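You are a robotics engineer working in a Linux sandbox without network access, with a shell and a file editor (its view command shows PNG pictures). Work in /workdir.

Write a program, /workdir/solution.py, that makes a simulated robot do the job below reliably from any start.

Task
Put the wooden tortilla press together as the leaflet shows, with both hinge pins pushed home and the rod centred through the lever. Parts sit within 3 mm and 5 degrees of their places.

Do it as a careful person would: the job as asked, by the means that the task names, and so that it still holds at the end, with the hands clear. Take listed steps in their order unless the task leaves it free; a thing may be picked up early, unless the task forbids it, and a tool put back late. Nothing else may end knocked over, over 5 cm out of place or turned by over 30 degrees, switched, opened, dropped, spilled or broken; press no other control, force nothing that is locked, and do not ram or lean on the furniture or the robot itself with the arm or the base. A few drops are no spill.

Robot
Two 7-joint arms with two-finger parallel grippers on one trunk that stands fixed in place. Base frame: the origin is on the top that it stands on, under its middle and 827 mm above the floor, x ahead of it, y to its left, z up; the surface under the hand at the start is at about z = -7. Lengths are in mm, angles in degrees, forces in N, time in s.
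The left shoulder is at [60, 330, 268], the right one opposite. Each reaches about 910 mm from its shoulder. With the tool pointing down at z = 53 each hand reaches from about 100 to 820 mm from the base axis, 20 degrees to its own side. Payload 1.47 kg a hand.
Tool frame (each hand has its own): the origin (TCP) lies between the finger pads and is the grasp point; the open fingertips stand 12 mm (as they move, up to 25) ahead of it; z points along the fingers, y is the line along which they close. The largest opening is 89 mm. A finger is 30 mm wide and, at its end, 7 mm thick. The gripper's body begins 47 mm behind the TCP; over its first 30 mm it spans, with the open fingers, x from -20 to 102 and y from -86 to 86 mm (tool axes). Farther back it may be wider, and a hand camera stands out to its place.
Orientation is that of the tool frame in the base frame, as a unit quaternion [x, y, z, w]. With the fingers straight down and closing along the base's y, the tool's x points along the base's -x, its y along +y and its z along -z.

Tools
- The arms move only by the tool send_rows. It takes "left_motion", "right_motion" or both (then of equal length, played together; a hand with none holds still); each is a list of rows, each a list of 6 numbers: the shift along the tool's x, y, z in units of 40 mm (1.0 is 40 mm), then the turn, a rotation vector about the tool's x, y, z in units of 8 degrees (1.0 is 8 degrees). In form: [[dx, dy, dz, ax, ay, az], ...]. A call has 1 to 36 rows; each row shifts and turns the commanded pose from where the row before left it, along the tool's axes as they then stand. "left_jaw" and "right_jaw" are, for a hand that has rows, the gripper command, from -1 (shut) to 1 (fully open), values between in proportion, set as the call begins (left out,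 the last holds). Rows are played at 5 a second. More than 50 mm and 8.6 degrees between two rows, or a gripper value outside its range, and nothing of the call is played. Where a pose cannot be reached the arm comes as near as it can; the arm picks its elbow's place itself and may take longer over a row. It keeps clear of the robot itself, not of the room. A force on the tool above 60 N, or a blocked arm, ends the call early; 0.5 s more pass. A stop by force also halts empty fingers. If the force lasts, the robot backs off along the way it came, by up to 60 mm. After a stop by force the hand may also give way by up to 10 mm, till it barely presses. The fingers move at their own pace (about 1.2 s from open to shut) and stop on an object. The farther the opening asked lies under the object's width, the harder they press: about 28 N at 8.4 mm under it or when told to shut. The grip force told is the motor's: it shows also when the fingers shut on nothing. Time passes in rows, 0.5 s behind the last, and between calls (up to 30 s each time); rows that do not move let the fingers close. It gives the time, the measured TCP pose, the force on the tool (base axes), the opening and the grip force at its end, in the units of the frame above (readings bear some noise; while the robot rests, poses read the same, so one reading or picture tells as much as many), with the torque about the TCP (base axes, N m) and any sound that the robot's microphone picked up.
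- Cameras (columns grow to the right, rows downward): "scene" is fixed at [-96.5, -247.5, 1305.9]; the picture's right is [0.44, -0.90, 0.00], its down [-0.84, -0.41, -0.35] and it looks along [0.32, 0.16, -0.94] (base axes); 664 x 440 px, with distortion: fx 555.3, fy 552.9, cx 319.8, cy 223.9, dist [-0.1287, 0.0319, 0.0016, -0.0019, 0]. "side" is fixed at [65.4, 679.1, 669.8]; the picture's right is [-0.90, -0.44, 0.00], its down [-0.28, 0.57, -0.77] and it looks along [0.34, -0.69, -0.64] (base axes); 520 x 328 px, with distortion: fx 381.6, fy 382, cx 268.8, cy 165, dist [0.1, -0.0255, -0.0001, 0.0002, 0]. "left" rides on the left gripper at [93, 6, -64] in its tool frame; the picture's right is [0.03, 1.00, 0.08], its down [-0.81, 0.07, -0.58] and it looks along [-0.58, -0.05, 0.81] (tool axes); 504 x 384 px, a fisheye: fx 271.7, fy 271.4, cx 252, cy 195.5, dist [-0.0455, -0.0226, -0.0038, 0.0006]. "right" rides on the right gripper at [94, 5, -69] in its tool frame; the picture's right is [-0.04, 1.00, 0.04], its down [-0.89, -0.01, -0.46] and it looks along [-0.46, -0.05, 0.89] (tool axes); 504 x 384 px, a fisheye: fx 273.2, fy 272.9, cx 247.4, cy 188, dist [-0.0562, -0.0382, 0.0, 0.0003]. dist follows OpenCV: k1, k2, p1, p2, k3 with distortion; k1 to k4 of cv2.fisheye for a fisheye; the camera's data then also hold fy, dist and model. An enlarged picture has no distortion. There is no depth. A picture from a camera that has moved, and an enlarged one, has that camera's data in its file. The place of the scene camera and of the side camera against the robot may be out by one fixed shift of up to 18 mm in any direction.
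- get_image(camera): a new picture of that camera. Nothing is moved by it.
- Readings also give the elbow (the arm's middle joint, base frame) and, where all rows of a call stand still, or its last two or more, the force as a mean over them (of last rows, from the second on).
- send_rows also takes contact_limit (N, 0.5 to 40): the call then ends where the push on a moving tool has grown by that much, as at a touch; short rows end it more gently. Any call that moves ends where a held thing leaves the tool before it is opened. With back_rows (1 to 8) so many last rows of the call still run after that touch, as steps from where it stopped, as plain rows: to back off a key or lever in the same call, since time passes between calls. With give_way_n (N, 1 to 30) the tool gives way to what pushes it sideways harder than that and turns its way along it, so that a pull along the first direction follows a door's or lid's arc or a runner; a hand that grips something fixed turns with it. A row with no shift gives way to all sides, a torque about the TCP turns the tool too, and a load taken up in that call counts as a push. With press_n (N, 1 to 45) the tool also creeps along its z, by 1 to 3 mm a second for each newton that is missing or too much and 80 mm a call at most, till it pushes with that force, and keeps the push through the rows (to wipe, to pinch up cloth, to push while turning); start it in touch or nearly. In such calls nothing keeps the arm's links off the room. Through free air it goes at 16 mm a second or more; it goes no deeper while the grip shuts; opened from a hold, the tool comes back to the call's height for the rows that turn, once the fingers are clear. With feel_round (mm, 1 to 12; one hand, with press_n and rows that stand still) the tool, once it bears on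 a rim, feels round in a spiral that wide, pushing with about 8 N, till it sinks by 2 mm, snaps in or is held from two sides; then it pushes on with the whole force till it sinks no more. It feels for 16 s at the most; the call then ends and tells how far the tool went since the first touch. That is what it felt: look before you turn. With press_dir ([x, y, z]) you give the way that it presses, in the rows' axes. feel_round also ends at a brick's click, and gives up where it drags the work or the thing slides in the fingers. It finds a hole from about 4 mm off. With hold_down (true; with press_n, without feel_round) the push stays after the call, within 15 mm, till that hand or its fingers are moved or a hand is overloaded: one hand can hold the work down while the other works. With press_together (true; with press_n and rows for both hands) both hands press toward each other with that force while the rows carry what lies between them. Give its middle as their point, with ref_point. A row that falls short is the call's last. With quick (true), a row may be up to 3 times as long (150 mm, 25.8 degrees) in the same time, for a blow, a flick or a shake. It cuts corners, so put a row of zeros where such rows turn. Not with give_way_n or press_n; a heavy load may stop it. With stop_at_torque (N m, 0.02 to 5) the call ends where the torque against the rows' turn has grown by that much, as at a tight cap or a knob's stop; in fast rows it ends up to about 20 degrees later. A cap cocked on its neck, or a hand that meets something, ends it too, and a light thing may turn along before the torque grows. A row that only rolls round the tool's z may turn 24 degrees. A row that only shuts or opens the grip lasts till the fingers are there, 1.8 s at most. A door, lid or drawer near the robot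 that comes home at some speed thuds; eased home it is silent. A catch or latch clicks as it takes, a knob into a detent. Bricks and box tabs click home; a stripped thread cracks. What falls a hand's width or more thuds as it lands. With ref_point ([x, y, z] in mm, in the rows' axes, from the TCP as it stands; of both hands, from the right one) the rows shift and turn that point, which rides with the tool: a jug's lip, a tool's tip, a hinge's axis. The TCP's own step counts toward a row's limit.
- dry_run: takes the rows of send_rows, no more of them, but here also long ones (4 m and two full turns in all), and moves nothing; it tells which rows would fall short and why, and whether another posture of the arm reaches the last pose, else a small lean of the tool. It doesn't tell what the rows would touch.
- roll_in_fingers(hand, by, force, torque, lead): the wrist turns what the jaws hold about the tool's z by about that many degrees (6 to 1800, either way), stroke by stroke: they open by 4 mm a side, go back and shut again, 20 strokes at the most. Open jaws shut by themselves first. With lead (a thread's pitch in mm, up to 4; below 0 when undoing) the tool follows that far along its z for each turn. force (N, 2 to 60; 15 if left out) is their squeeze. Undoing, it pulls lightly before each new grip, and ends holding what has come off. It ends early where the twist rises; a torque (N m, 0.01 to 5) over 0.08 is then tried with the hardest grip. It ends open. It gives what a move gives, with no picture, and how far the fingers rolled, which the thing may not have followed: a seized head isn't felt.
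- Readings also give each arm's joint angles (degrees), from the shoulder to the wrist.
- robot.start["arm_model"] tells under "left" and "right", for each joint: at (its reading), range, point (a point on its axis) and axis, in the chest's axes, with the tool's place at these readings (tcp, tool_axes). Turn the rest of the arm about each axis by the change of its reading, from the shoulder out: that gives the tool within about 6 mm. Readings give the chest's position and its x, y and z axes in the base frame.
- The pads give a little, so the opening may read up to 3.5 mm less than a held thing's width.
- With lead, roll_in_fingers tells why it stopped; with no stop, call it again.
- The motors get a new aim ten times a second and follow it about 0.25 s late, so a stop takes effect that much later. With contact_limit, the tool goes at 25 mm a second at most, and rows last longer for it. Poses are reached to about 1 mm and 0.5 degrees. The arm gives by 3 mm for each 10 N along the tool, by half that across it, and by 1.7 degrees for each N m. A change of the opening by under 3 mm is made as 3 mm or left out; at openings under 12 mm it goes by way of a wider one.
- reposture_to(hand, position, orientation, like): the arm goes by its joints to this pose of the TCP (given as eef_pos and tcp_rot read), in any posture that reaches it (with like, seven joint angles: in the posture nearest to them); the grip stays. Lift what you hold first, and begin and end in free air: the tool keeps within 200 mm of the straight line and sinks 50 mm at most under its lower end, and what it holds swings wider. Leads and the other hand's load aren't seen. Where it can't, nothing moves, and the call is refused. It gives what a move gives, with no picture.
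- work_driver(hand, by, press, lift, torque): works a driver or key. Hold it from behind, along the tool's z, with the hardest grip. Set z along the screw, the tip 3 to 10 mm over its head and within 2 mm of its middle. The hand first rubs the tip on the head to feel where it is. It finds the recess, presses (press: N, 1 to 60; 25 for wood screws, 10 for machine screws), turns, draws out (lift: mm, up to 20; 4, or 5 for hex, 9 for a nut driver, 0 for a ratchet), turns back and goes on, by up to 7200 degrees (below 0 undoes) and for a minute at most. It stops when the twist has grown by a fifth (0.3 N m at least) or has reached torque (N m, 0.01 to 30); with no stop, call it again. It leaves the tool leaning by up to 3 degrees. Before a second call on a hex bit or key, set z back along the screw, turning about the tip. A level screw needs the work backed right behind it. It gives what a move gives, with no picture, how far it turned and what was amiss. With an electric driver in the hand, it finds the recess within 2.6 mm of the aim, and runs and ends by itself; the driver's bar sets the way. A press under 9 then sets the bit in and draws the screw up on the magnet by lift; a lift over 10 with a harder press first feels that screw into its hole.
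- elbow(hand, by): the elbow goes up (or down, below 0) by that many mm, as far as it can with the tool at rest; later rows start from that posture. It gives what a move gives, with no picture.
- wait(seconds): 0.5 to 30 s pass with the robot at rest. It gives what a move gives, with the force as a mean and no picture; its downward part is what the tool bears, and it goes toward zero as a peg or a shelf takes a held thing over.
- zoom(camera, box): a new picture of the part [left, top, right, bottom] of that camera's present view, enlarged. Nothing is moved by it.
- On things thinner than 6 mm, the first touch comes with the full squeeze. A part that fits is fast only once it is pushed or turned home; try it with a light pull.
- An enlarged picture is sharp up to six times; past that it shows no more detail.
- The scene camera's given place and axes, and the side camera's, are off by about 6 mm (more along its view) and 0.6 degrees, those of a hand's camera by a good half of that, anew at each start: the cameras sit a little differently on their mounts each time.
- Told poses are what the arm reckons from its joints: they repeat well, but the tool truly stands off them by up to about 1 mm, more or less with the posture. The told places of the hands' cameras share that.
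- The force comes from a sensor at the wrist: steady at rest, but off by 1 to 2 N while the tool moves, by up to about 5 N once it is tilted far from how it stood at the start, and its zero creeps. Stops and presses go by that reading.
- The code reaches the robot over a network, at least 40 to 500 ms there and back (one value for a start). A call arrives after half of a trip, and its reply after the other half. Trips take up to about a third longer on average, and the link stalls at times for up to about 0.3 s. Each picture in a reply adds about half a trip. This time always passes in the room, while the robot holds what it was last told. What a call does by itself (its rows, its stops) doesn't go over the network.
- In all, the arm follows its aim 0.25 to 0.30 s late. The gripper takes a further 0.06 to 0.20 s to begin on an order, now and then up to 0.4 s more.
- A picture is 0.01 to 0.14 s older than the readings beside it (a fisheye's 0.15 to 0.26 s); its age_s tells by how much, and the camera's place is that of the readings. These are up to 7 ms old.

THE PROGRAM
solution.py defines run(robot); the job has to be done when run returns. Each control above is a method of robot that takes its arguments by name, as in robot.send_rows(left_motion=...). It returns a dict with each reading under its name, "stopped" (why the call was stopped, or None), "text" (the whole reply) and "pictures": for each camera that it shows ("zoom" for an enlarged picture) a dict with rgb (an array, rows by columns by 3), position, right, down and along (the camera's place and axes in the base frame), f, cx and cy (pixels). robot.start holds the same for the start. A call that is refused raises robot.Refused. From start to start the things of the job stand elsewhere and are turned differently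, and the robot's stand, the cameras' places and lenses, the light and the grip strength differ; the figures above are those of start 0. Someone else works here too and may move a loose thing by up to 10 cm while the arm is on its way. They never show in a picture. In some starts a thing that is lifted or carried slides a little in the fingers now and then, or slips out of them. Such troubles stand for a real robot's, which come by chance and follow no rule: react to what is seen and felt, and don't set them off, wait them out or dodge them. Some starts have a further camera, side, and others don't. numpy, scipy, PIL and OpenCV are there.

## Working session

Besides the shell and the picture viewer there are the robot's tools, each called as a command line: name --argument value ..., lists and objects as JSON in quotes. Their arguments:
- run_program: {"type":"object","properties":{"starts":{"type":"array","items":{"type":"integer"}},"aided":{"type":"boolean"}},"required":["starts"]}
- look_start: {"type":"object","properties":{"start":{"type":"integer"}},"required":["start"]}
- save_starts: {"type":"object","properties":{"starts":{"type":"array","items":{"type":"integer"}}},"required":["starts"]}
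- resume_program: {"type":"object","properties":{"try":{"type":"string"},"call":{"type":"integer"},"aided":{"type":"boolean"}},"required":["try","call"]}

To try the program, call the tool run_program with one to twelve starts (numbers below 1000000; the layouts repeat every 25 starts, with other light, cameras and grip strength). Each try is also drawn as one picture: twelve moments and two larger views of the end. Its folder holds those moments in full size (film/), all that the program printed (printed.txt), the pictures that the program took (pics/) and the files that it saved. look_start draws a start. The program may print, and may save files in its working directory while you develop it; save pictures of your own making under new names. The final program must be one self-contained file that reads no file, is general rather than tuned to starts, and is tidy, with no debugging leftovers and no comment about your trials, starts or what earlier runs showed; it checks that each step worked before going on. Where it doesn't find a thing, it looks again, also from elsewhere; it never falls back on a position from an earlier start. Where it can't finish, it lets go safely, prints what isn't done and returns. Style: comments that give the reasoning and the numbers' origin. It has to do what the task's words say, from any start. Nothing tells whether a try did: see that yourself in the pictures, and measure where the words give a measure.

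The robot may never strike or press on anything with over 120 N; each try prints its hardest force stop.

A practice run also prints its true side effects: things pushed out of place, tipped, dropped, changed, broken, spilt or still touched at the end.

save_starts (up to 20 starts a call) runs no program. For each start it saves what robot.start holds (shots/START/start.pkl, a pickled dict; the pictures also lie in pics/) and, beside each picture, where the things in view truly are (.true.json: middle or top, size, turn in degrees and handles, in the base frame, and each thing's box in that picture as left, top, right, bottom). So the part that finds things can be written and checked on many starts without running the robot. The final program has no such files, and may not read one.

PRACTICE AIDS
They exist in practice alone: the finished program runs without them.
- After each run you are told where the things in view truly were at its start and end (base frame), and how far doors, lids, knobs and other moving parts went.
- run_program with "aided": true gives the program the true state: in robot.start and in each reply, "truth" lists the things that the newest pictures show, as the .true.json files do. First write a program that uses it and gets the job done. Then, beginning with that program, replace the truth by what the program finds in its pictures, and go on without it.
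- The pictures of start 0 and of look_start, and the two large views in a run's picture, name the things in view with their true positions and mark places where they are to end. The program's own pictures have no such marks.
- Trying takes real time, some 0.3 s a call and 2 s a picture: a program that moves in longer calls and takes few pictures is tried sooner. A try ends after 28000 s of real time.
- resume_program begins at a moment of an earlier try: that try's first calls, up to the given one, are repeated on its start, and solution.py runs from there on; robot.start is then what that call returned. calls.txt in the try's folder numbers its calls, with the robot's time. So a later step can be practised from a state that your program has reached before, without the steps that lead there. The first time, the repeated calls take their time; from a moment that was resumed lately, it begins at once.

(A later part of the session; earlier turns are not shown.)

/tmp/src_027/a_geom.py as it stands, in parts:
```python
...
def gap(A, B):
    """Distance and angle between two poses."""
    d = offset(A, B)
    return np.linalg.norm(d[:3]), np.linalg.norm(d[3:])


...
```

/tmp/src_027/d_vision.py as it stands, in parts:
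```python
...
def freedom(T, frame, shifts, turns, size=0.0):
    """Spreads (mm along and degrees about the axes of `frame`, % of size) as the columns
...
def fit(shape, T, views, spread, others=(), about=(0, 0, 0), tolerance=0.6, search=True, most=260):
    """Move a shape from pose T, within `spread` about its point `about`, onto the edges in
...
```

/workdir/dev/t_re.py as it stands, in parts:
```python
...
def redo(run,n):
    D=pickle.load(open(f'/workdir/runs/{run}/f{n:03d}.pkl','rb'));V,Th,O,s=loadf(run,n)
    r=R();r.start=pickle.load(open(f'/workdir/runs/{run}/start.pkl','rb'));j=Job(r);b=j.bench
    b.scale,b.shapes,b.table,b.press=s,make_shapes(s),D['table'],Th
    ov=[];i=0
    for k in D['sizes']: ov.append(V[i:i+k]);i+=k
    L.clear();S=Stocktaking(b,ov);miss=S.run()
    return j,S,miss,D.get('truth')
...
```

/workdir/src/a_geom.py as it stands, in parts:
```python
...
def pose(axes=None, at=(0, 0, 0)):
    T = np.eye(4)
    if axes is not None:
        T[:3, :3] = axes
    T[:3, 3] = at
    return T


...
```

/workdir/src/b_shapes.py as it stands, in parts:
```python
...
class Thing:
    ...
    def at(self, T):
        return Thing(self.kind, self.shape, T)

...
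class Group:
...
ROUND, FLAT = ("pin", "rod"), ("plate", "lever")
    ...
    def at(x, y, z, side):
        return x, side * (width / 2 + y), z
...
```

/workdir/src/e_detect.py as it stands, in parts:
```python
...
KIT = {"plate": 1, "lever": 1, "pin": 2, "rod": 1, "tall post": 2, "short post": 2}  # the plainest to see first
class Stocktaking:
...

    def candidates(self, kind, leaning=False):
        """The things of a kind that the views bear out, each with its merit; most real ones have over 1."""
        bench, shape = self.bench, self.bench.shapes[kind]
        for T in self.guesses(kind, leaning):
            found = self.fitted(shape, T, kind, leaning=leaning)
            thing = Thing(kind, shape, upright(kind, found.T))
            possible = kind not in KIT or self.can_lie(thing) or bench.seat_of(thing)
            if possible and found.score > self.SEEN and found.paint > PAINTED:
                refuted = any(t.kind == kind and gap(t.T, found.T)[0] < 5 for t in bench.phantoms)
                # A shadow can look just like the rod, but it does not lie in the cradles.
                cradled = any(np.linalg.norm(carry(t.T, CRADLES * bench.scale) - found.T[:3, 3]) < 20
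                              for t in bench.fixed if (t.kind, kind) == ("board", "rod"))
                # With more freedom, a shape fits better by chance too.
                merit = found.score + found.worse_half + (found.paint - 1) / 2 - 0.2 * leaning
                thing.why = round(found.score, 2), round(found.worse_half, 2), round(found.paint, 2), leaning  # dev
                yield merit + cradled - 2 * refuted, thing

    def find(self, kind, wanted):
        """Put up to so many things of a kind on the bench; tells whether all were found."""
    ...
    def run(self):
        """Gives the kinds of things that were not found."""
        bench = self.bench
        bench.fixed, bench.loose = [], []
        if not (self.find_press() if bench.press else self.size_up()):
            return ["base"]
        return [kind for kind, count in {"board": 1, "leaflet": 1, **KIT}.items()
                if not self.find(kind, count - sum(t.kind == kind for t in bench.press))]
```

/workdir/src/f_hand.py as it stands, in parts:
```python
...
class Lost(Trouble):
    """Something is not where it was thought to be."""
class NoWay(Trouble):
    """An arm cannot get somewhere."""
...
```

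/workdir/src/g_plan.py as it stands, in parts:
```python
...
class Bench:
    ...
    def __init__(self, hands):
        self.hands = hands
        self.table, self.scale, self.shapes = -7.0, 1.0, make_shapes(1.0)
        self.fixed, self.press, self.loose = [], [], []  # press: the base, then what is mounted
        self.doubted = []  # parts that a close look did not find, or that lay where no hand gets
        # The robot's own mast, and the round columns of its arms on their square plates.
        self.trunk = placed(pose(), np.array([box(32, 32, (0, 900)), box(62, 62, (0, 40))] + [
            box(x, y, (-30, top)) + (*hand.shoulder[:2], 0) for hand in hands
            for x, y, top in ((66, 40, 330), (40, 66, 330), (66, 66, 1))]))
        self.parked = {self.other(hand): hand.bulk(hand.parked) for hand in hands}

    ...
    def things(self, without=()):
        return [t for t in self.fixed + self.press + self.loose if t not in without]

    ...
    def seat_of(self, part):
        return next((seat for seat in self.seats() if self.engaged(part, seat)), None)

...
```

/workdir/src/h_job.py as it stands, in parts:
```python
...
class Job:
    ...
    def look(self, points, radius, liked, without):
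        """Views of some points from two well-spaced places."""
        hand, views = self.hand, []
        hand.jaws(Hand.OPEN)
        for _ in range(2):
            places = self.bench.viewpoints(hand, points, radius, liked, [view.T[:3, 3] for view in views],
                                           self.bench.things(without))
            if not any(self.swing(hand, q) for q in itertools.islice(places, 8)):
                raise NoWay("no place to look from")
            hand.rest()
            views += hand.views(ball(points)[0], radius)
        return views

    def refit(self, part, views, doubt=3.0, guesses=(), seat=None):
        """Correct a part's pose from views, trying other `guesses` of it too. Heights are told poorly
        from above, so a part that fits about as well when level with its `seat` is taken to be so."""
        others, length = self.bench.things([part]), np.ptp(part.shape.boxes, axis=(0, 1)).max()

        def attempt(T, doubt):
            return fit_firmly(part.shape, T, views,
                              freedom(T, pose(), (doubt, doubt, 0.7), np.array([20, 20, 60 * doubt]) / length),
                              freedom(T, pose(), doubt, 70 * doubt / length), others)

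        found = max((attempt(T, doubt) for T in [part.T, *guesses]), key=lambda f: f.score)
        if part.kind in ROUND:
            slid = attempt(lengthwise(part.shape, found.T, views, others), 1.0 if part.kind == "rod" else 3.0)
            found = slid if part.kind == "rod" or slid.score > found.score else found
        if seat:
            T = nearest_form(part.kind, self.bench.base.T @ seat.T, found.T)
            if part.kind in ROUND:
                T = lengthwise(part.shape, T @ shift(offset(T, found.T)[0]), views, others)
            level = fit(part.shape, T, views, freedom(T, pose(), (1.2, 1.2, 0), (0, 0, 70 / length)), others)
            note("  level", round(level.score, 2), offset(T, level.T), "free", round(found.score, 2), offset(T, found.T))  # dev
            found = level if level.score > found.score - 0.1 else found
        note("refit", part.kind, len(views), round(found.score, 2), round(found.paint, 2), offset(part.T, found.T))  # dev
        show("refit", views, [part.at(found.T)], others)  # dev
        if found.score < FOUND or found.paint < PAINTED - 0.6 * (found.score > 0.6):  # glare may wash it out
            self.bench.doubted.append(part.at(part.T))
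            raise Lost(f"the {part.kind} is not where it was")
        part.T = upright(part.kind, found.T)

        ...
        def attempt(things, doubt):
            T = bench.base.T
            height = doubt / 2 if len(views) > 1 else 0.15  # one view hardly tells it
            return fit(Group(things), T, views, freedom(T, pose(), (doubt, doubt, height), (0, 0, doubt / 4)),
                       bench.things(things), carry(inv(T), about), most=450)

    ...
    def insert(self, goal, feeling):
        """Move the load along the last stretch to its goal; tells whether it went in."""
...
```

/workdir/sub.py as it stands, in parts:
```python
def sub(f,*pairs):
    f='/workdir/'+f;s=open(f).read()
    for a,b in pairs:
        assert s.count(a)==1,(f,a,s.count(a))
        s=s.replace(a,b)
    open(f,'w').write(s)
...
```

```bash
cd /workdir && cat src/d_vision.py; cat dev/hooks.py; cat build.py
```

```text
# ---------------------------------------------------------------------------
# Fitting shapes to the edges in pictures
# ---------------------------------------------------------------------------

def camera_pose(picture):
    axes = np.stack([picture["right"], picture["down"], picture["along"]], 1)
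    return pose(Rotation.from_matrix(axes).as_matrix(), picture["position"])


class View:
    """An enlarged (so undistorted) picture from a hand's camera."""

    # Brightness and two colour differences of the logarithm: shade drops out of the last
    # two, and they count double because the wood's grain is mostly in the first.
    MIX = np.array([[0.3, 0.5, 0.2], [2.0, -2.0, 0.0], [0.0, 1.2, -1.2]], np.float32)
    LOG = np.log(np.arange(256, dtype=np.float32) + 15)  # the 15 damps the noise in the dark

    def __init__(self, picture, T, near=(), cast=0.0):
        self.T, self.near, self.f = T, list(near), picture["f"]  # near: the gripper and its load
        self.centre = np.array([picture["cx"], picture["cy"]]) - 0.5  # told from the pixel's corner
        self.rgb, self.cast = np.ascontiguousarray(picture["rgb"], np.uint8), np.float32(cast)

    def pixels(self, points):
        p = carry(inv(self.T), points)
        return p[..., :2] / np.maximum(p[..., 2:], 1.0) * self.f + self.centre

    def shows(self, points, others=()):
        """Which points are in the frame and hidden neither by the hand nor by a thing."""
        uv = self.pixels(points)
        seen = ((uv > 5) & (uv < np.array(self.rgb.shape[1::-1]) - 6)).all(1)
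        seen[seen] = ~hidden(points[seen], self.T[:3, 3], self.near + list(others))
        return seen

    def sample(self, uv):
        grid = uv.reshape(len(uv), -1, 2).astype(np.float32)
        rgb = cv2.remap(self.rgb, grid, None, cv2.INTER_LINEAR, borderMode=cv2.BORDER_REPLICATE)
        return cv2.transform(cv2.LUT(rgb, self.LOG), self.MIX).reshape(uv.shape[:-1] + (3,)) - self.cast


def paints(colours):
    """How red and how grey (steel, paper) colours are, 0 to 1. The first colour difference exceeds
    the second by at most 0.9 in wood and at least 1.1 in the red paint; no wood is colourless."""
    red = np.clip(0.5 + (colours[..., 1] - colours[..., 2] - 1.0) / 0.4, 0, 1)
    grey = np.clip(1.5 - (np.abs(colours[..., 1]) / 2 + np.abs(colours[..., 2])) / 0.25, 0, 1)
    return np.stack([red, grey], -1)


class Evidence:
    """For points on a shape's outline, how sharp an edge the pictures show at each
    distance across it."""

    def __init__(self, shape, T, views, reach, others=(), most=260):
        self.bin = min(0.1, reach / 30)
        self.across = np.arange(-round(reach / self.bin), round(reach / self.bin) + 1) * self.bin
        parts = [self._look(shape, T, view, reach, others, most) for view in views]
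        parts = [p for p in parts if p] or [(np.empty((0, 3)),) * 2 + (np.empty(0), np.empty((0, len(self.across))))]
        self.points, self.normals, self.pixel, self.edges = (np.concatenate(p) for p in zip(*parts))

    def _look(self, shape, T, view, reach, others, most):
        eye = carry(inv(T), view.T[:3, 3])
        lines = shape.outline(eye)
        lines = lines[view.shows(carry(T, lines[:, :3]), others)]
        normals = np.cross(unit(lines[:, :3] - eye), lines[:, 3:])
        keep = np.flatnonzero(np.linalg.norm(normals, axis=1) > 0.25)  # not seen end on
        if len(keep) < 6:
            return None
        keep = keep[np.linspace(0, len(keep) - 1, min(most, len(keep))).astype(int)]
        points, normals = lines[keep, :3], unit(normals[keep])
        uv = view.pixels(carry(T, points))
        along = unit(view.pixels(carry(T, points + 0.1 * lines[keep, 3:])) - uv)
        across = along[:, ::-1] * [1, -1]
        per_mm = ((view.pixels(carry(T, points + 0.1 * normals)) - uv) * across).sum(1) / 0.1
        across, pixel = across * np.sign(per_mm)[:, None], 1 / np.abs(per_mm)
        span = int(reach / pixel.min()) + 7
        grid = uv[:, None, None] + np.arange(-span, span + 1)[:, None, None] * across[:, None, None] \
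            + np.arange(-3, 4, 1.5)[:, None] * along[:, None, None]
        profile = view.sample(grid).mean(2)
        # Grain and shadows are soft: what is as steep at three times the blur is no edge.
        fine, soft = (np.linalg.norm(gaussian_filter1d(profile, blur, axis=1, order=1, mode="nearest"), axis=2)
                      for blur in (0.9, 2.7))
        before, here, after = fine[:, :-2], fine[:, 1:-1], fine[:, 2:]
        i, k = np.nonzero((here >= before) & (here > after))
        bend = np.minimum(before[i, k] - 2 * here[i, k] + after[i, k], -1e-9)
        place = (k + 1 - span + 0.5 * (before[i, k] - after[i, k]) / bend) * pixel[i]
        sharp = np.maximum(here[i, k] - soft[i, k + 1], 0) ** 2
        column = np.round((place - self.across[0]) / self.bin).astype(int)
        inside = (column >= 0) & (column < len(self.across))
        edges = np.zeros((len(points), len(self.across)), np.float32)
        edges[i[inside], column[inside]] = (sharp / (sharp + 0.02 ** 2))[inside]  # half at a 10 % step
        return points, normals, pixel, edges

    def slopes(self, about):
        """How far each point moves across its edge per mm, per degree and per % of size."""
        arm = self.points - about
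        return np.c_[self.normals, np.radians(np.cross(arm, self.normals)), (arm * self.normals).sum(1) / 100]

    def near(self, tolerance):
        return maximum_filter1d(self.edges, 2 * round(tolerance / self.bin) + 1, axis=1)

    def score(self, tolerance):
        """The share of the outline that lies on edges, less the share that would by chance; and
        the same for its worse half by corners, which is low where only a side or two happen to fit."""
        if len(self.points) < 15:
            return 0.0, 0.0
        near = self.near(tolerance)
        chance = near[:, np.abs(self.across) > 2 * tolerance].mean()
        on_edge = (near[:, len(self.across) // 2] - chance) / (1 - chance)
        corner = (self.points > self.points.mean(0)) @ (1, 2, 4)
        by_corner = np.bincount(corner, on_edge)[corner] / np.bincount(corner)[corner]
        return float(on_edge.mean()), float(np.sort(by_corner)[:len(corner) // 2].mean())

    def search(self, slopes, random):
        """The step, in units of its spread, that puts most points on edges: a cloud of
        guesses that is drawn together round its best."""
        some = np.linspace(0, len(slopes) - 1, min(450, len(slopes))).astype(int)
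        moves = (slopes[some] / self.bin).astype(np.float32)
        size = np.sqrt((slopes ** 2).sum(1).mean())
        guesses = random.normal(size=(4000, slopes.shape[1]))
        guesses[0] = 0
        for scatter in (0.4, 0.25, 0.15, 0.08, 0.04):
            tolerance = max(0.6 * scatter * size, 0.7 * np.median(self.pixel))
            table = gaussian_filter1d(self.near(tolerance)[some], tolerance / self.bin / 2, axis=1)
            table[:, [0, -1]] = table.mean(1, keepdims=True)
            columns = guesses.astype(np.float32) @ moves.T + len(self.across) / 2
            columns = np.clip(columns, 0, len(self.across) - 1).astype(np.int32)
            merit = table[np.arange(len(some)), columns].mean(1) - 0.002 * (guesses ** 2).sum(1)
            best = guesses[np.argsort(-merit)[:40]]
            guesses = np.repeat(best, 30, 0)
            guesses += scatter * random.normal(size=guesses.shape) * random.random((len(guesses), 1))
        return best[0]

    def settle(self, slopes, step, home, window):
        """Robust least squares from `step` onto the nearest edges, held lightly at `home`."""
        rows = np.arange(len(slopes))
        for narrow in (1.0, 0.7, 0.5, 0.4):
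            width = np.maximum(window * narrow, self.pixel)
            off = self.across - (slopes @ step)[:, None]
            column = (self.edges * np.exp(-0.5 * (off / width[:, None]) ** 2)).argmax(1)
            found, sharp = self.across[column], self.edges[rows, column]
            for _ in range(3):
                # Neighbouring points err alike, so each counts as if good to 0.5 mm + 2 pixels.
                weight = sharp / (1 + ((found - slopes @ step) / width) ** 2) ** 2 / (0.5 + 2 * self.pixel) ** 2
                step = np.linalg.solve((slopes.T * weight) @ slopes + np.eye(len(step)),
                                       (slopes.T * weight) @ found + home)
        return step


def freedom(T, frame, shifts, turns, size=0.0):
    """Spreads (mm along and degrees about the axes of `frame`, % of size) as the columns
    of the steps that a shape at pose T may take."""
    axes = T[:3, :3].T @ frame[:3, :3]
    steps = np.zeros((7, 7))
    steps[:3, :3], steps[3:6, 3:6], steps[6, 6] = axes * shifts, axes * turns, size
    return steps


Fit = namedtuple("Fit", "T score worse_half paint size")
FOUND = 0.4  # from near by, a shape that is there scores 0.5 to 0.9, one that is not under 0.35
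PAINTED = 0.1  # the least vote on its paint, which runs from -1 to 1


def painted(shape, T):
    """The points at which a shape at a pose shows paint, and which. Steel on end mirrors the table instead."""
    shown = shape.paint[(shape.paint[:, 3] == RED) | (abs(T[2, 0]) < 0.6)]
    return carry(T, shown[:, :3]), shown[:, 3].astype(int)


def paint_votes(points, paint, views, others):
    """For each point the views' votes on whether it shows its paint (1) or not (-1), and how many were cast."""
    votes, voters = np.zeros(len(points)), 0
    for view in views if len(points) else ():
        seen = view.shows(points, others)
        votes += seen * (2 * paints(view.sample(view.pixels(points)))[np.arange(len(points)), paint] - 1)
        voters += seen.sum()
    return votes, voters


def fit(shape, T, views, spread, others=(), about=(0, 0, 0), tolerance=0.6, search=True, most=260):
    """Move a shape from pose T, within `spread` about its point `about`, onto the edges in
    the views. Gives its pose, its scores (0 chance, 1 all edges there) and a size factor."""
    random = np.random.default_rng(0)
    gone, about, size = np.zeros(spread.shape[1]), np.array(about, float), 1.0
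    for rough in ([True] if search else []) + [False]:
        reach = 5 * tolerance + (3 * np.abs(spread[:3]).max() + 1.5 * np.abs(spread[3:6]).max()) * rough
        seen = Evidence(shape, T, views, reach, others, most)
        if len(seen.points) < 15:
            return Fit(T, 0.0, 0.0, 0.0, 1.0)
        slopes = seen.slopes(about) @ spread
        step = seen.search(slopes, random) if rough else np.r_[np.zeros(len(gone) - 1), gone[-1]]
        step = seen.settle(slopes, step, -np.r_[gone[:-1], 0], 1.6 * tolerance)
        move = spread @ step
        T, size = T @ pose(at=about) @ nudge(move) @ pose(at=-about), 1 + move[6] / 100
        gone = np.r_[gone[:-1] + step[:-1], step[-1]]
    votes, voters = paint_votes(*painted(shape, T), views, others)
    score, worse_half = Evidence(shape, T, views, 6 * tolerance, others, most).score(tolerance)
    paint = votes.sum() / max(voters, 1)
    score += 0.15 * paint  # shiny steel has soft edges
    return Fit(T, score, worse_half, paint if len(votes) else 1.0, size)


def fit_firmly(shape, T, views, tight, loose, *args, **options):
    """A fit within a tight spread, unless a loose one is clearly better: given room that it
    doesn't need, a shape may settle on the wrong one of two close edges."""
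    first = fit(shape, T, views, tight, *args, **options)
    second = fit(shape, T, views, loose, *args, **options)
    return second if second.score > first.score + 0.07 else first


def lengthwise(shape, T, views, others):
    """A round part's sides fit wherever it is along its axis, so slide its first stripe onto its paint."""
    start, end, paint = shape.paint[0, 0] - 1, shape.paint[11, 0] + 1, int(shape.paint[0, 3])
    slides = np.arange(-50, 50, 0.25)
    votes, _ = paint_votes(carry(T, np.outer(np.arange(start - 50, end + 51, 0.25), X)), paint, views, others)
    merit = np.convolve(votes, np.ones(round((end - start) / 0.25)), "valid")[:len(slides)]
    return T @ shift(slides[np.argmax(gaussian_filter1d(merit, 4) - 0.05 * np.abs(slides))])


# ---- dev hooks ----
import os, pickle, time, traceback
np.set_printoptions(suppress=True, linewidth=200, precision=2)
_t0 = time.time(); _n = [0]
def note(*a):
    with open('log.txt', 'a') as f: print(f'{time.time()-_t0:4.0f}', *a, file=f)
def show(tag, views, things, others):
    ims = []
    for v in views:
        im = (255*(v.rgb/255.)**0.7).astype('u1')
        for t in things:
            L = carry(t.T, t.shape.outline(carry(inv(t.T), v.T[:3, 3]))[:, :3]); L = L[v.shows(L, others + [o for o in things if o is not t])]
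            u = np.round(v.pixels(L)).astype(int); im[u[:, 1], u[:, 0]] = (0, 255, 0)
        ims.append(cv2.resize(im, (504, 504)))
    _n[0] += 1
    pickle.dump(dict(tag=tag,views=[dict(rgb=cv2.imencode('.png',v.rgb)[1],T=v.T,f=v.f,cast=v.cast,c=v.centre,near=[(t.kind,t.shape.boxes,t.T) for t in v.near]) for v in views[-4:]],things=[(t.kind,t.T) for t in things],others=[(t.kind,t.T) for t in others],scale=_job[0].bench.scale),open(f'f{_n[0]:03d}.pkl','wb'))
    if ims: cv2.imwrite(f'f{_n[0]:03d}_{tag}.jpg', np.hstack(ims[-4:])[..., ::-1], [cv2.IMWRITE_JPEG_QUALITY, 90]); note('   pic', _n[0])
_run = run; _job = []; _init = Job.__init__
def _init2(self, robot): _job.append(self); _init(self, robot)
Job.__init__ = _init2
def run(robot):
    try: _run(robot)
    except BaseException:
        note(traceback.format_exc()); raise SystemExit('crash, see log')
def keep_survey(job, overviews):
    _n[0] += 1; b = job.bench; views = sum(overviews, [])
    pickle.dump(dict(tag='survey',sizes=[len(o) for o in overviews],table=b.table,views=[dict(rgb=cv2.imencode('.png',v.rgb)[1],T=v.T,f=v.f,cast=v.cast,c=v.centre,near=[(t.kind,t.shape.boxes,t.T) for t in v.near]) for v in views],things=[(t.kind,t.T) for t in b.press],others=[(t.kind,t.T) for t in b.fixed+b.loose],scale=b.scale),open(f'f{_n[0]:03d}.pkl','wb')); note('   survey pic', _n[0])
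    if _n[0] == 1:
        pickle.dump({k: v for k, v in job.robot.start.items()}, open('start.pkl', 'wb'))
_KIND={'press base':'base','short hinge post':'short post','tall lever post':'tall post','hinge pin':'pin','pressing plate':'plate','press lever':'lever','lever rod':'rod','tortilla press board':'board'}
def _truth(robot, cams=('scene',)):
    out = []
    for c in cams:
        tr = robot.get_image(camera=c).get('truth') or []
        if isinstance(tr, dict): tr = tr.get('things') or [x for v in tr.values() for x in (v['things'] if isinstance(v, dict) else v)]
        out += [x for x in tr if x['name'] in _KIND and not any(o['centre'] == x['centre'] and o['name'] == x['name'] for o in out)]
    return out
def _judge(robot):
    tr = _truth(robot, ('scene', _job[0].hand.name))
    b = [x for x in tr if x['name'] == 'press base']
    if not b: return
    s = b[0]['size'][1] / 270; seats = [t for v in leaflet_steps(s).values() for t in v]
    def errs(d):
        B = pose(at=b[0]['centre']) @ turn(Z, b[0]['yaw'] + d)
        return [(_KIND[x['name']], min(np.linalg.norm((B @ t.T)[:3, 3] - x['centre']) for t in seats if t.kind == _KIND[x['name']])) for x in tr if _KIND[x['name']] in KIT]
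    E = min((errs(d) for d in np.linspace(-.5, .5, 11)), key=lambda E: sum(min(e, 5) ** 2 for _, e in E))
    note('JUDGE DONE', len(E), ' '.join(f'{k[:5]} {e:.1f}' for k, e in E))
_withdraw = Job.withdraw
def _withdraw2(self):
    _withdraw(self)
    try: _judge(self.robot)
    except Exception: note(traceback.format_exc())
Job.withdraw = _withdraw2
_keep = keep_survey
def keep_survey(job, overviews):
    _keep(job, overviews)
    try:
        f = f'f{_n[0]:03d}.pkl'; D = pickle.load(open(f, 'rb')); D['truth'] = _truth(job.robot); pickle.dump(D, open(f, 'wb')); _tr[:] = D['truth']
    except Exception: note(traceback.format_exc())
import fcntl
_Stock = Stocktaking; _tr = []
class Stocktaking:
    def __init__(self, *a): self.a = a
    def run(self):
        while True:
            for k in range(3):
                with open(f'/tmp/stock{k}.lock', 'w') as f:
                    try: fcntl.flock(f, fcntl.LOCK_EX | fcntl.LOCK_NB)
                    except OSError: continue
                    r = _Stock(*self.a).run()
                    for t in self.a[0].loose:
                        e = min([np.linalg.norm(t.T[:3, 3] - x['centre']) for x in _tr if _KIND[x['name']] == t.kind], default=-1)
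                        if e > 4.5: note('SURVEY ERR', t.kind, t.T[:3, 3], round(e, 1), [x['centre'] for x in _tr if _KIND[x['name']] == t.kind])
                    return r
            __import__('select').select([], [], [], 1)
import sys,glob,re
src=''.join(open(f).read() for f in sorted(glob.glob('/workdir/src/[a-y]_*.py')))
if 'final' in sys.argv:
    src=''.join(l for l in src.splitlines(True) if not l.rstrip().endswith('# dev'))
else:
    src="import os\nos.environ['OMP_NUM_THREADS']='1';os.environ['OPENBLAS_NUM_THREADS']='1'\n"+src+open('/workdir/dev/hooks.py').read()
    for a in sys.argv[1:]: src+=open(f'/workdir/dev/{a}.py').read()
open('/workdir/solution.py','w').write(src);compile(src,'solution.py','exec');print(len(src.splitlines()),'lines')
```

```bash
cd /workdir && cat > /tmp/e1.py <<'EOF'
import sys; sys.path.insert(0,'/workdir')
from sub import *
sub('src/e_detect.py',
('''    def candidates(self, kind, leaning=False):''',
'''    def background(self, thing):
        """The score of a thing in the first survey's views, if no such part lay there: then it is a figment."""
        views, parts = self.bench.at_first
        if any(part.kind == thing.kind and gap(part.T, thing.T)[0] < 15 for part in parts):
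            return 0.0
        spread = freedom(thing.T, pose(), 1, 1)
        return max(0.0, fit(thing.shape, thing.T, views, spread, tolerance=0.9, search=False, most=120).score)

    def candidates(self, kind, leaning=False):'''),
('''                refuted = any(t.kind == kind and gap(t.T, found.T)[0] < 5 for t in bench.phantoms)
''','''                doubts = sum(t.kind == kind and gap(t.T, found.T)[0] < 8 for t in bench.doubted)
                seated = kind in FLAT and bool(bench.seat_of(thing))
'''),
('''yield merit + cradled - 2 * refuted, thing''','''yield merit + cradled + 0.3 * seated - 0.7 * doubts - 2 * self.background(thing), thing'''),
('''        return [kind for kind, count in {"board": 1, "leaflet": 1, **KIT}.items()
                if not self.find(kind, count - sum(t.kind == kind for t in bench.press))]
''','''        missing = [kind for kind, count in {"board": 1, "leaflet": 1, **KIT}.items()
                   if not self.find(kind, count - sum(t.kind == kind for t in bench.press))]
        if not missing and not bench.at_first[0]:
            bench.at_first = self.views, [thing.at(thing.T) for thing in bench.things()]
        return missing
'''))
sub('src/g_plan.py',
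('''        self.doubted = []  # parts''','''        self.at_first = [], []  # the views of the first survey, and the things that they showed
        self.doubted = []  # parts'''))
sub('src/h_job.py',
('''        found = max((attempt(T, doubt) for T in [part.T, *guesses]), key=lambda f: f.score)
''','''        found = max((attempt(T, doubt) for T in [part.T, *guesses]),  # a lever's bore, if on top, is plain to see
                    key=lambda f: f.score - 0.04 * abs(f.T[2, 0]) * (part.kind == "lever"))
'''),
('''raise NoWay("no place to look from")''','''raise Lost("no place to look from")'''))
EOF
python /tmp/e1.py && python build.py && cat dev/t_re.py dev/base.py dev/plan.sh dev/t_plan.py; ls dev
```

```text
2330 lines
exec(open('/workdir/dev/base.py').read())
L=[];note=lambda *a:L.append(a)
class R: pass
def redo(run,n):
    D=pickle.load(open(f'/workdir/runs/{run}/f{n:03d}.pkl','rb'));V,Th,O,s=loadf(run,n)
    r=R();r.start=pickle.load(open(f'/workdir/runs/{run}/start.pkl','rb'));j=Job(r);b=j.bench
    b.scale,b.shapes,b.table,b.press=s,make_shapes(s),D['table'],Th
    ov=[];i=0
    for k in D['sizes']: ov.append(V[i:i+k]);i+=k
    L.clear();S=Stocktaking(b,ov);miss=S.run()
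    return j,S,miss,D.get('truth')
if __name__=='__main__':
  for a in sys.argv[1:]:
    run,n=a.split(':');t=time.time();j,S,miss,tr=redo(run,int(n));print(a,'missing',miss,round(time.time()-t),'s')
    for l in L:
        if 'cand' in l[0] and l[1] in KIT:
            e=min([np.linalg.norm(l[-2]-x['centre']) for x in tr or [] if KIND.get(x['name'])==l[1]],default=-1)
            if os.environ.get('ALL') or l[2]>0 and not 0<=e<4.5 or l[2]<=0 and 0<=e<4.5 or l[7] and l[2]>0: print(*l[1:],'err',round(e,1))
    pickle.dump((j.bench.scale,j.bench.table,[(t.kind,t.T) for t in j.bench.things() if t.kind!='stand']),open(f'/workdir/v/stock_{run}_{n}.pkl','wb'))
import pickle,sys,json,glob,time,os
os.environ['OMP_NUM_THREADS']='1';os.environ['OPENBLAS_NUM_THREADS']='1'
sys.path.insert(0,'/workdir');from mont import mont
for f in sorted(glob.glob('/workdir/src/[a-y]_*.py')): exec(compile(open(f).read(),f,'exec'))
np.set_printoptions(suppress=True,linewidth=170,precision=2)
I4=np.eye(4)
def readT(r,h): return pose(Rotation.from_quat(r[h+'_tcp_rot']).as_matrix(),r[h+'_eef_pos'])
KIND={'press base':'base','short hinge post':'short post','tall lever post':'tall post','hinge pin':'pin','pressing plate':'plate','press lever':'lever','lever rod':'rod','tortilla press board':'board','tortilla press leaflet':'leaflet'}
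def load(st,verbose=False):
    D=pickle.load(open(f'/workdir/runs/010_start{st}/data.pkl','rb'));d=D['data'];out=[]
    for h in HANDS:
        E=[e for e in d if e['h']==h]
        Ms=[inv(readT(e['read'],h))@camera_pose(e['pic']) for e in E]
        M0=Ms[0]@nudge(np.mean([offset(Ms[0],M) for M in Ms],0))
        F=[View(e['pic'],M0) for e in E if e['tag']=='finger']
        T,sc,*_=fit(open_finger_outline(88.7),I4,F,freedom(I4,M0,[2.5,2.5,5],[.3,.3,.3]),tolerance=.25)
        T,sc,*_=fit(open_finger_outline(88.7),T,F,freedom(I4,M0,[.5,.5,1],[1,1,1]),tolerance=.2,search=False)
        M=inv(T)@M0
        if verbose: print(st,h,offset(M0,M),round(sc,2))
        P=carry(T,list(itertools.product((-8,0,8),(-44.3,44.3),(-15,-5,5))));cast=np.median(np.vstack([v.sample(v.pixels(P))[v.shows(P)] for v in F]),0)*(0,1,1)
        for e in E:
            tool=camera_pose(e['pic'])@inv(M0);v=View(e['pic'],tool@M,[gripper_in_sight(tool,88.7)],cast);v.tag=e['tag'];v.h=h;out.append(v)
    truth=json.load(open(f'/workdir/shots/{st}/pics/000_scene.true.json'))['things']
    return out,truth
def overlay(v,things,others=(),k=1):
    im=cv2.resize((255*(v.rgb/255.)**0.75).astype('u1'),None,fx=k,fy=k,interpolation=cv2.INTER_CUBIC)
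    for t in things:
        L=carry(t.T,t.shape.outline(carry(inv(t.T),v.T[:3,3]))[:,:3]);L=L[v.shows(L,[o for o in others if o is not t])]
        for u in np.round((v.pixels(L)+.5)*k-.5).astype(int): im[u[1],u[0]]=(0,255,0)
    return im
def loadf(run,n):
    D=pickle.load(open(f'/workdir/runs/{run}/f{n:03d}.pkl','rb'));SH=make_shapes(D['scale']);V=[]
    for v in D['views']:
        V.append(View(dict(rgb=cv2.imdecode(v['rgb'],1),f=v['f'],cx=v['c'][0]+.5,cy=v['c'][1]+.5),v['T'],[Thing(k,Blocks(b),T) for k,b,T in v['near']],v.get('cast',0.)))
    mk=lambda L:[Thing(k,SH.get(k,SH["leaflet's stand" if k=='stand' else 'base']),T) for k,T in L]
    return V,mk(D['things']),mk(D['others']),D['scale']
exec(open('/workdir/dev/base.py').read())
note=lambda *a:0
class R: pass
def play(j,out=print):
    b=j.bench;ok=True
    for name,seats in leaflet_steps(b.scale).items():
        for k in range(8):
            if not j.empty(seats): break
            t=time.time();pl=Planner(b,j.empty(seats))
            try: m=pl.next_move()
            except Trouble as e:
                ok=False;p=[p for p in b.loose if p.kind==seats[0].kind][0];out('  NONE',e,p.T[:3,3],round(time.time()-t,1));p.T=b.base.T@j.empty(seats)[0].T;continue
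            out(f" {m.part.kind[:5]} {m.hand.name[0]} {m.cost:.1f} {lean(m.part.T@m.grasp.T):.0f}/{lean(m.goal.T@m.grasp.T):.0f}",'PUSH' if not m.grasp.width else '' if m.goal.seat else f'STAGE{m.goal.T[:3,3].round()}',f'{time.time()-t:.0f}s',end=';')
            m.part.T=upright(m.part.kind,m.goal.T)
    out();return ok
def setup(st):
    r=R();r.start=pickle.load(open(f'/workdir/shots/{st}/start.pkl','rb'));j=Job(r);b=j.bench
    s,tb,Th=pickle.load(open(f'/workdir/v/stock{st}.pkl','rb'));SH=make_shapes(s);b.scale,b.shapes,b.table=s,SH,tb
    for k,T in Th:
        (b.press if k=='base' else b.loose if k in KIT else b.fixed).append(Thing(k,SH[k],T))
        if k=='leaflet': b.fixed.append(Thing('stand',SH["leaflet's stand"],T))
    return j
if __name__=='__main__':
  for st in map(int,sys.argv[1:]):
    print('start',st,end=':');play(setup(st))
aided.py
ba.pkl
ba0.py
base.py
cal.py
cal1.pkl
cal1.py
cal2.py
cal3.py
collect.py
dims.py
fixt.py
hooks.py
lib0.py
mvs0.py
pindim.py
px.py
t_box.py
t_cal.py
t_cast.py
t_col.py
t_col2.py
t_det.py
t_det0.py
t_det2.py
t_det3.py
t_hand.py
t_ik.py
t_odd.py
t_plan.py
t_re.py
t_red.py
t_ref.py
t_rod.py
t_round.py
t_rows.py
t_why.py
t_why2.py
t_why3.py
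t_z.py
v_at.py
v_scene.py
v_stock.py
v_survey.py
v_sv.py
x_col.py
x_pin.py
x_probe.pycat: dev/plan.sh: No such file or directory
```

```bash
cd /workdir && sed -i 's/ - 2 \* self.background(thing), thing/ - self.background(thing), thing/' src/e_detect.py && cat > /tmp/e2.py <<'EOF'
import sys; sys.path.insert(0,'/workdir')
from sub import *
sub('dev/t_re.py',
('''    ov=[];i=0
''','''    if n>1 and os.environ.get('FIRST'):
        j1,S1,_,_=redo(run,1);b.at_first=j1.bench.at_first
    ov=[];i=0
'''))
EOF
python /tmp/e2.py; cat plan.sh det.sh; (FIRST=1 ALL=1 python dev/t_re.py 027_start2:102 2>&1 | tail -20)
```

```text
(python dev/t_plan.py 0 1 2 3 4 5 > /tmp/a.txt 2>&1 & python dev/t_plan.py 6 7 8 9 10 11 > /tmp/b.txt 2>&1; wait); cat /tmp/a.txt /tmp/b.txt
(python dev/t_det.py 025_start0 1 2 025_start3 025_start4 5 > /tmp/a.txt 2>&1 & python dev/t_det.py 6 7 8 9 025_start10 11 > /tmp/b.txt 2>&1; wait); cat /tmp/a.txt /tmp/b.txt | sed 's/\b0\././g'
027_start2:102 missing [] 78 s
rod 1 0.41 0.56 -0.15 1.0 False [514.44  34.73  -1.57] [0. 0. 1.] err 1.8
rod 0 0.39 0.42 0.17 1.0 True [260.18 175.28  74.39] [0.92 0.   0.4 ] err 301.8
```

```bash
cd /workdir && for s in 1 28 5 11 9 25; do echo "== $s"; grep -E "TROUBLE|JUDGE|MOVE" runs/027_start$s/log.txt | cut -c1-170 | uniq -c -f1 | tail -14; done
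```

```text
== 1
      1 1417 TROUBLE Trouble('no free way for the arm')
      1 1419 MOVE tall post right 0.67 [ 487.05 -337.57   74.45] -> [306.42 146.44  62.27] True lean 0 0 [-0.   -0.   25.27] [-0. -1. -0.] 35.554
      1 1420 TROUBLE Trouble('no free way for the arm')
      1 1423 MOVE tall post right 0.74 [ 487.05 -337.57   74.45] -> [262.1  142.55  62.27] True lean 0 0 [-0.   -0.   25.27] [-0. -1. -0.] 35.554
      1 1423 TROUBLE Trouble('no free way for the arm')
      1 1426 MOVE tall post right 0.43 [ 487.05 -337.57   96.45] -> [306.42 146.44  62.27] True lean 0 0 [-0.   -0.   47.27] [-0. -1. -0.] 35.554
      1 1426 TROUBLE Trouble('no free way for the arm')
      1 1430 MOVE tall post right 0.52 [ 487.05 -337.57   96.45] -> [262.1  142.55  62.27] True lean 0 0 [-0.   -0.   47.27] [-0. -1. -0.] 35.554
      1 1430 TROUBLE Trouble('no free way for the arm')
      1 1433 MOVE tall post right 0.91 [ 487.05 -337.57   74.03] -> [306.42 146.44  62.27] True lean 0 0 [-0.    0.   24.85] [-1.  0. -0.] 49.2418
      1 1433 TROUBLE Trouble('no free way for the arm')
      1 1437 MOVE tall post right 0.56 [ 487.05 -337.57   96.45] -> [306.42 146.44  62.27] True lean 0 0 [-0.   -0.   47.27] [-0. -1. -0.] 35.554
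      1 1437 TROUBLE Trouble('no free way for the arm')
      1 1440 JUDGE DONE 9 short 0.7 tall  475.5 pin 1.4 short 1.1 tall  518.3 pin 0.8 plate 1.4 lever 186.9 rod 405.8
== 28
      1 1018 TROUBLE Trouble('no free way for the arm')
      1 1023 MOVE plate right 2.48 [253.98 283.31  57.57] -> [234.26 284.61  26.76] False lean 11 11 [ -3.14 -19.54  30.8 ] [0.98 0.02 0.19] 0
      1 1023 TROUBLE Trouble('no free way for the arm')
      1 1028 MOVE plate right 1.7 [253.98 283.31  57.57] -> [234.26 284.61  26.76] False lean 11 11 [ -3.14 -19.54  30.8 ] [0.98 0.02 0.19] 0
      1 1028 TROUBLE Trouble('no free way for the arm')
      1 1034 MOVE plate right 3.2 [253.98 283.31  57.57] -> [234.26 284.61  26.76] False lean 11 11 [ -3.14 -19.54  30.8 ] [0.98 0.02 0.19] 0
      1 1034 TROUBLE Trouble('no free way for the arm')
      1 1040 MOVE plate right 4.33 [253.98 283.31  57.57] -> [234.26 284.61  26.76] False lean 11 11 [ -3.14 -19.54  30.8 ] [0.98 0.02 0.19] 0
      1 1040 TROUBLE Trouble('no free way for the arm')
      1 1046 MOVE plate right 1.99 [253.98 283.31  57.57] -> [234.26 284.61  26.76] False lean 11 11 [ -3.14 -19.54  30.8 ] [0.98 0.02 0.19] 0
      1 1046 TROUBLE Trouble('no free way for the arm')
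      1 1051 MOVE plate right 3.41 [253.98 283.31  57.57] -> [234.26 284.61  26.76] False lean 11 11 [ -3.14 -19.54  30.8 ] [0.98 0.02 0.19] 0
      1 1051 TROUBLE Trouble('no free way for the arm')
      1 1074 JUDGE DONE 9 short 0.6 tall  317.2 pin 214.3 short 0.6 tall  452.0 pin 249.7 plate 18.8 lever 178.4 rod 309.1
== 5
      1 1632 TROUBLE Trouble('it found no way there; nothing moved')
      1 1636 MOVE tall post left 2.7 [ 210.74 -296.     88.11] -> [261.94   8.81  62.38] True lean 15 15 [ 0.    3.7  46.98] [-0.   -0.97  0.26] 35.635999999999996
      1 1667 TROUBLE Trouble('no free way for the arm')
      1 1670 MOVE tall post left 2.11 [ 215.9  -298.96   66.1 ] -> [261.67   9.09  61.61] True lean 15 15 [ 3.59 -0.   24.56] [ 0.97 -0.   -0.26] 49.3812
      1 1691 TROUBLE Trouble('it found no way there; nothing moved')
      1 1694 MOVE tall post left 2.36 [ 215.96 -298.93   88.1 ] -> [261.8    8.98  62.15] True lean 15 15 [ 3.59 -0.   46.56] [ 0.97 -0.   -0.26] 49.3812
      1 1720 TROUBLE Trouble('it found no way there; nothing moved')
      1 1723 MOVE tall post left 2.95 [ 211.39 -296.54   88.53] -> [261.75   9.09  62.57] True lean 15 15 [ 0.    3.7  46.98] [-0.   -0.97  0.26] 35.635999999999996
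      1 1752 TROUBLE Trouble('no free way for the arm')
      1 1755 MOVE tall post left 3.17 [ 212.92 -300.09   88.88] -> [261.31   9.07  61.47] True lean 0 0 [ 0.   -0.   47.03] [ 1. -0. -0.] 49.3812
      1 1785 TROUBLE Trouble('it found no way there; nothing moved')
      1 1789 MOVE tall post left 2.73 [ 212.35 -299.42   87.95] -> [261.78   9.05  61.54] True lean 0 0 [ 0.   -0.   47.03] [ 1. -0. -0.] 49.3812
      1 1816 TROUBLE Trouble('out of reach')
      1 1819 JUDGE DONE 9 short 0.9 tall  0.5 pin 1.1 short 0.5 tall  313.6 pin 0.7 plate 1.5 lever 181.8 rod 306.8
== 11
      1 1489 TROUBLE Trouble('no free way for the arm')
      1 1523 MOVE pin left 13.23 [ 182.51 -319.58   18.06] -> [400.     0.    55.91] False lean 51 54 [-15.32   0.    20.47] [ 0.5  -0.    0.87] 23.4088
      1 1575 TROUBLE Trouble('no free way for the arm')
      1 1661 MOVE pin left 11.15 [ 182.39 -307.95   23.99] -> [400.     0.    55.91] False lean 31 34 [-26.2   -5.37  26.05] [-0.79  0.16 -0.59] 32.6698
      1 1737 TROUBLE Lost('the hand met something')
      1 2074 MOVE pin left 11.69 [ 183.84 -326.56   24.98] -> [400.   160.     6.16] False lean 28 28 [-10.38   5.36  26.  ] [-0.87 -0.13 -0.48] 23.4088
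      1 2136 TROUBLE Lost('stopped (left hand): the arm was blocked (arm near the other arm); the commanded pose is now the measured one')
      1 2399 MOVE pin left 12.53 [ 180.72 -321.44   22.52] -> [400.     0.    56.11] False lean 38 39 [-13.03   0.    22.67] [ 0.71 -0.    0.71] 23.4088
      1 2450 TROUBLE Trouble('no free way for the arm')
      1 2476 MOVE pin left 11.73 [ 181.84 -321.17   20.56] -> [400.     0.    56.11] False lean 38 39 [-13.03   0.    22.67] [ 0.71 -0.    0.71] 23.4088
      1 2513 TROUBLE Trouble('no free way for the arm')
      1 2545 MOVE pin left 13.52 [ 182.48 -319.3    17.94] -> [400.     0.    56.11] False lean 51 54 [-15.32   0.    20.47] [ 0.5  -0.    0.87] 23.4088
      1 2586 TROUBLE Trouble('no free way for the arm')
      1 2589 JUDGE DONE 9 short 0.8 tall  370.0 pin 1.2 short 0.7 tall  283.2 pin 400.1 plate 1.7 lever 149.7 rod 279.0
== 9
      1 1882 MOVE tall post left 10.47 [ 144.88 -191.13   17.68] -> [420.     0.     8.92] False lean 0 0 [-17.92   0.     9.74] [-0.  0. -1.] 48.3306
      1 1903 TROUBLE Trouble('it found no way there; nothing moved')
      1 1910 MOVE tall post left 10.47 [ 144.88 -191.13   17.68] -> [420.     0.     8.92] False lean 0 0 [-17.92   0.     9.74] [-0.  0. -1.] 48.3306
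      1 2004 MOVE tall post left 4.69 [449.86  29.51  28.14] -> [256.74 -75.11  54.75] True lean 60 30 [-18.73   0.    43.8 ] [-0.87  0.   -0.5 ] 48.3306
      1 2109 MOVE lever left 1.99 [ 389.79 -126.94   28.06] -> [265.79  32.04  82.1 ] True lean 0 0 [-0.   -0.   17.83] [-0. -1. -0.] 37.8707
      1 2217 MOVE rod left 3.0 [ 268.31 -236.8    30.44] -> [324.85 -66.77  82.49] True lean 15 15 [ 8.61  0.   17.45] [-0.97  0.    0.26] 23.6072
      1 2319 MOVE rod left 0.19 [393.54 -57.92  91.23] -> [277.87 -72.01  82.91] True lean 4 0 [59.99  0.   17.33] [-1.  0. -0.] 0
      1 2349 MOVE rod left 0.14 [387.85 -58.22  99.96] -> [278.04 -71.86  82.63] True lean 0 0 [59.99  0.   17.33] [-1.  0. -0.] 0
      1 2380 MOVE rod left 0.14 [387.52 -58.76  99.48] -> [278.16 -71.94  82.15] True lean 0 0 [59.99  0.   17.33] [-1.  0. -0.] 0
      1 2411 MOVE rod left 0.14 [386.92 -58.85 100.4 ] -> [277.99 -71.86  83.07] True lean 0 0 [59.99  0.   17.33] [-1.  0. -0.] 0
      1 2447 MOVE rod left 0.14 [382.92 -58.34 100.59] -> [277.84 -71.95  83.26] True lean 0 0 [59.99  0.   17.33] [-1.  0. -0.] 0
      1 2476 MOVE rod left 0.15 [381.22 -58.15  94.31] -> [277.75 -71.88  83.42] True lean 3 0 [59.99  0.   17.33] [-1.  0. -0.] 0
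      1 2505 MOVE rod left 0.14 [375.69 -59.99 100.55] -> [277.65 -72.05  83.22] True lean 0 0 [59.99  0.   17.33] [-1.  0. -0.] 0
      1 2577 JUDGE DONE 9 short 1.1 tall  0.7 pin 1.2 short 0.9 tall  0.6 pin 1.0 plate 1.9 lever 1.3 rod 0.8
== 25
      1  909 MOVE pin left 3.12 [405.16 336.69  32.79] -> [454.94  62.96  44.31] True lean 9 15 [-38.26   0.    18.56] [-0.97  0.   -0.26] 33.812799999999996
      1 1174 MOVE tall post left 1.09 [ 188.8  -149.26   97.08] -> [232.03 -13.17  60.95] True lean 0 0 [ 0.    0.   47.82] [ 0.  1. -0.] 35.792
      1 1315 MOVE tall post right 1.96 [ 431.49 -361.19   74.03] -> [233.37  31.65  60.04] True lean 0 0 [ 0.   -0.   25.37] [ 1. -0. -0.] 49.6464
      1 1459 MOVE lever right 1.56 [ 339.31 -136.95   32.12] -> [339.87   4.25  89.26] True lean 0 0 [-0.  -0.  17.4] [-0. -1. -0.] 38.7608
      1 1585 TROUBLE Lost('the lever is not where it was')
      1 1826 MOVE lever left 1.11 [340.71   3.85 112.11] -> [339.43   4.14  88.94] True lean 5 0 [-0.  -0.  17.4] [-0. -1. -0.] 38.7608
      1 1882 TROUBLE Trouble('the lever lies otherwise than thought')
      1 1897 MOVE lever left 12.21 [378.7    1.98 103.52] -> [345.73  54.58  89.59] False lean 5 90 [-14.29  38.    -0.  ] [ 0.  1. -0.] 37.7712
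      1 1924 TROUBLE Trouble('the lever lies otherwise than thought')
      1 1928 MOVE lever left 1.44 [322.74   4.87 110.86] -> [340.81   4.28  89.59] True lean 5 0 [  0.  -19.   17.4] [ 0.  1. -0.] 38.7608
      1 2045 MOVE rod left 3.21 [ 209.   -264.11   35.49] -> [230.13 -37.31  89.75] True lean 0 15 [-5.   -0.   17.95] [ 1. -0. -0.] 23.916800000000002
      1 2167 MOVE rod left 0.95 [ 226.93 -102.99  101.72] -> [232.46   9.7   90.01] True lean 3 0 [-61.81  -0.    17.33] [-1.  0. -0.] 0
      1 2209 MOVE rod left 0.17 [229.55 -94.69 103.96] -> [232.16   8.7   89.56] True lean 0 0 [-61.81  -0.    17.33] [-1.  0. -0.] 0
      1 2284 JUDGE DONE 9 short 0.8 tall  0.6 pin 0.9 short 0.7 tall  0.7 pin 1.2 plate 0.8 lever 1.0 rod 0.8
```

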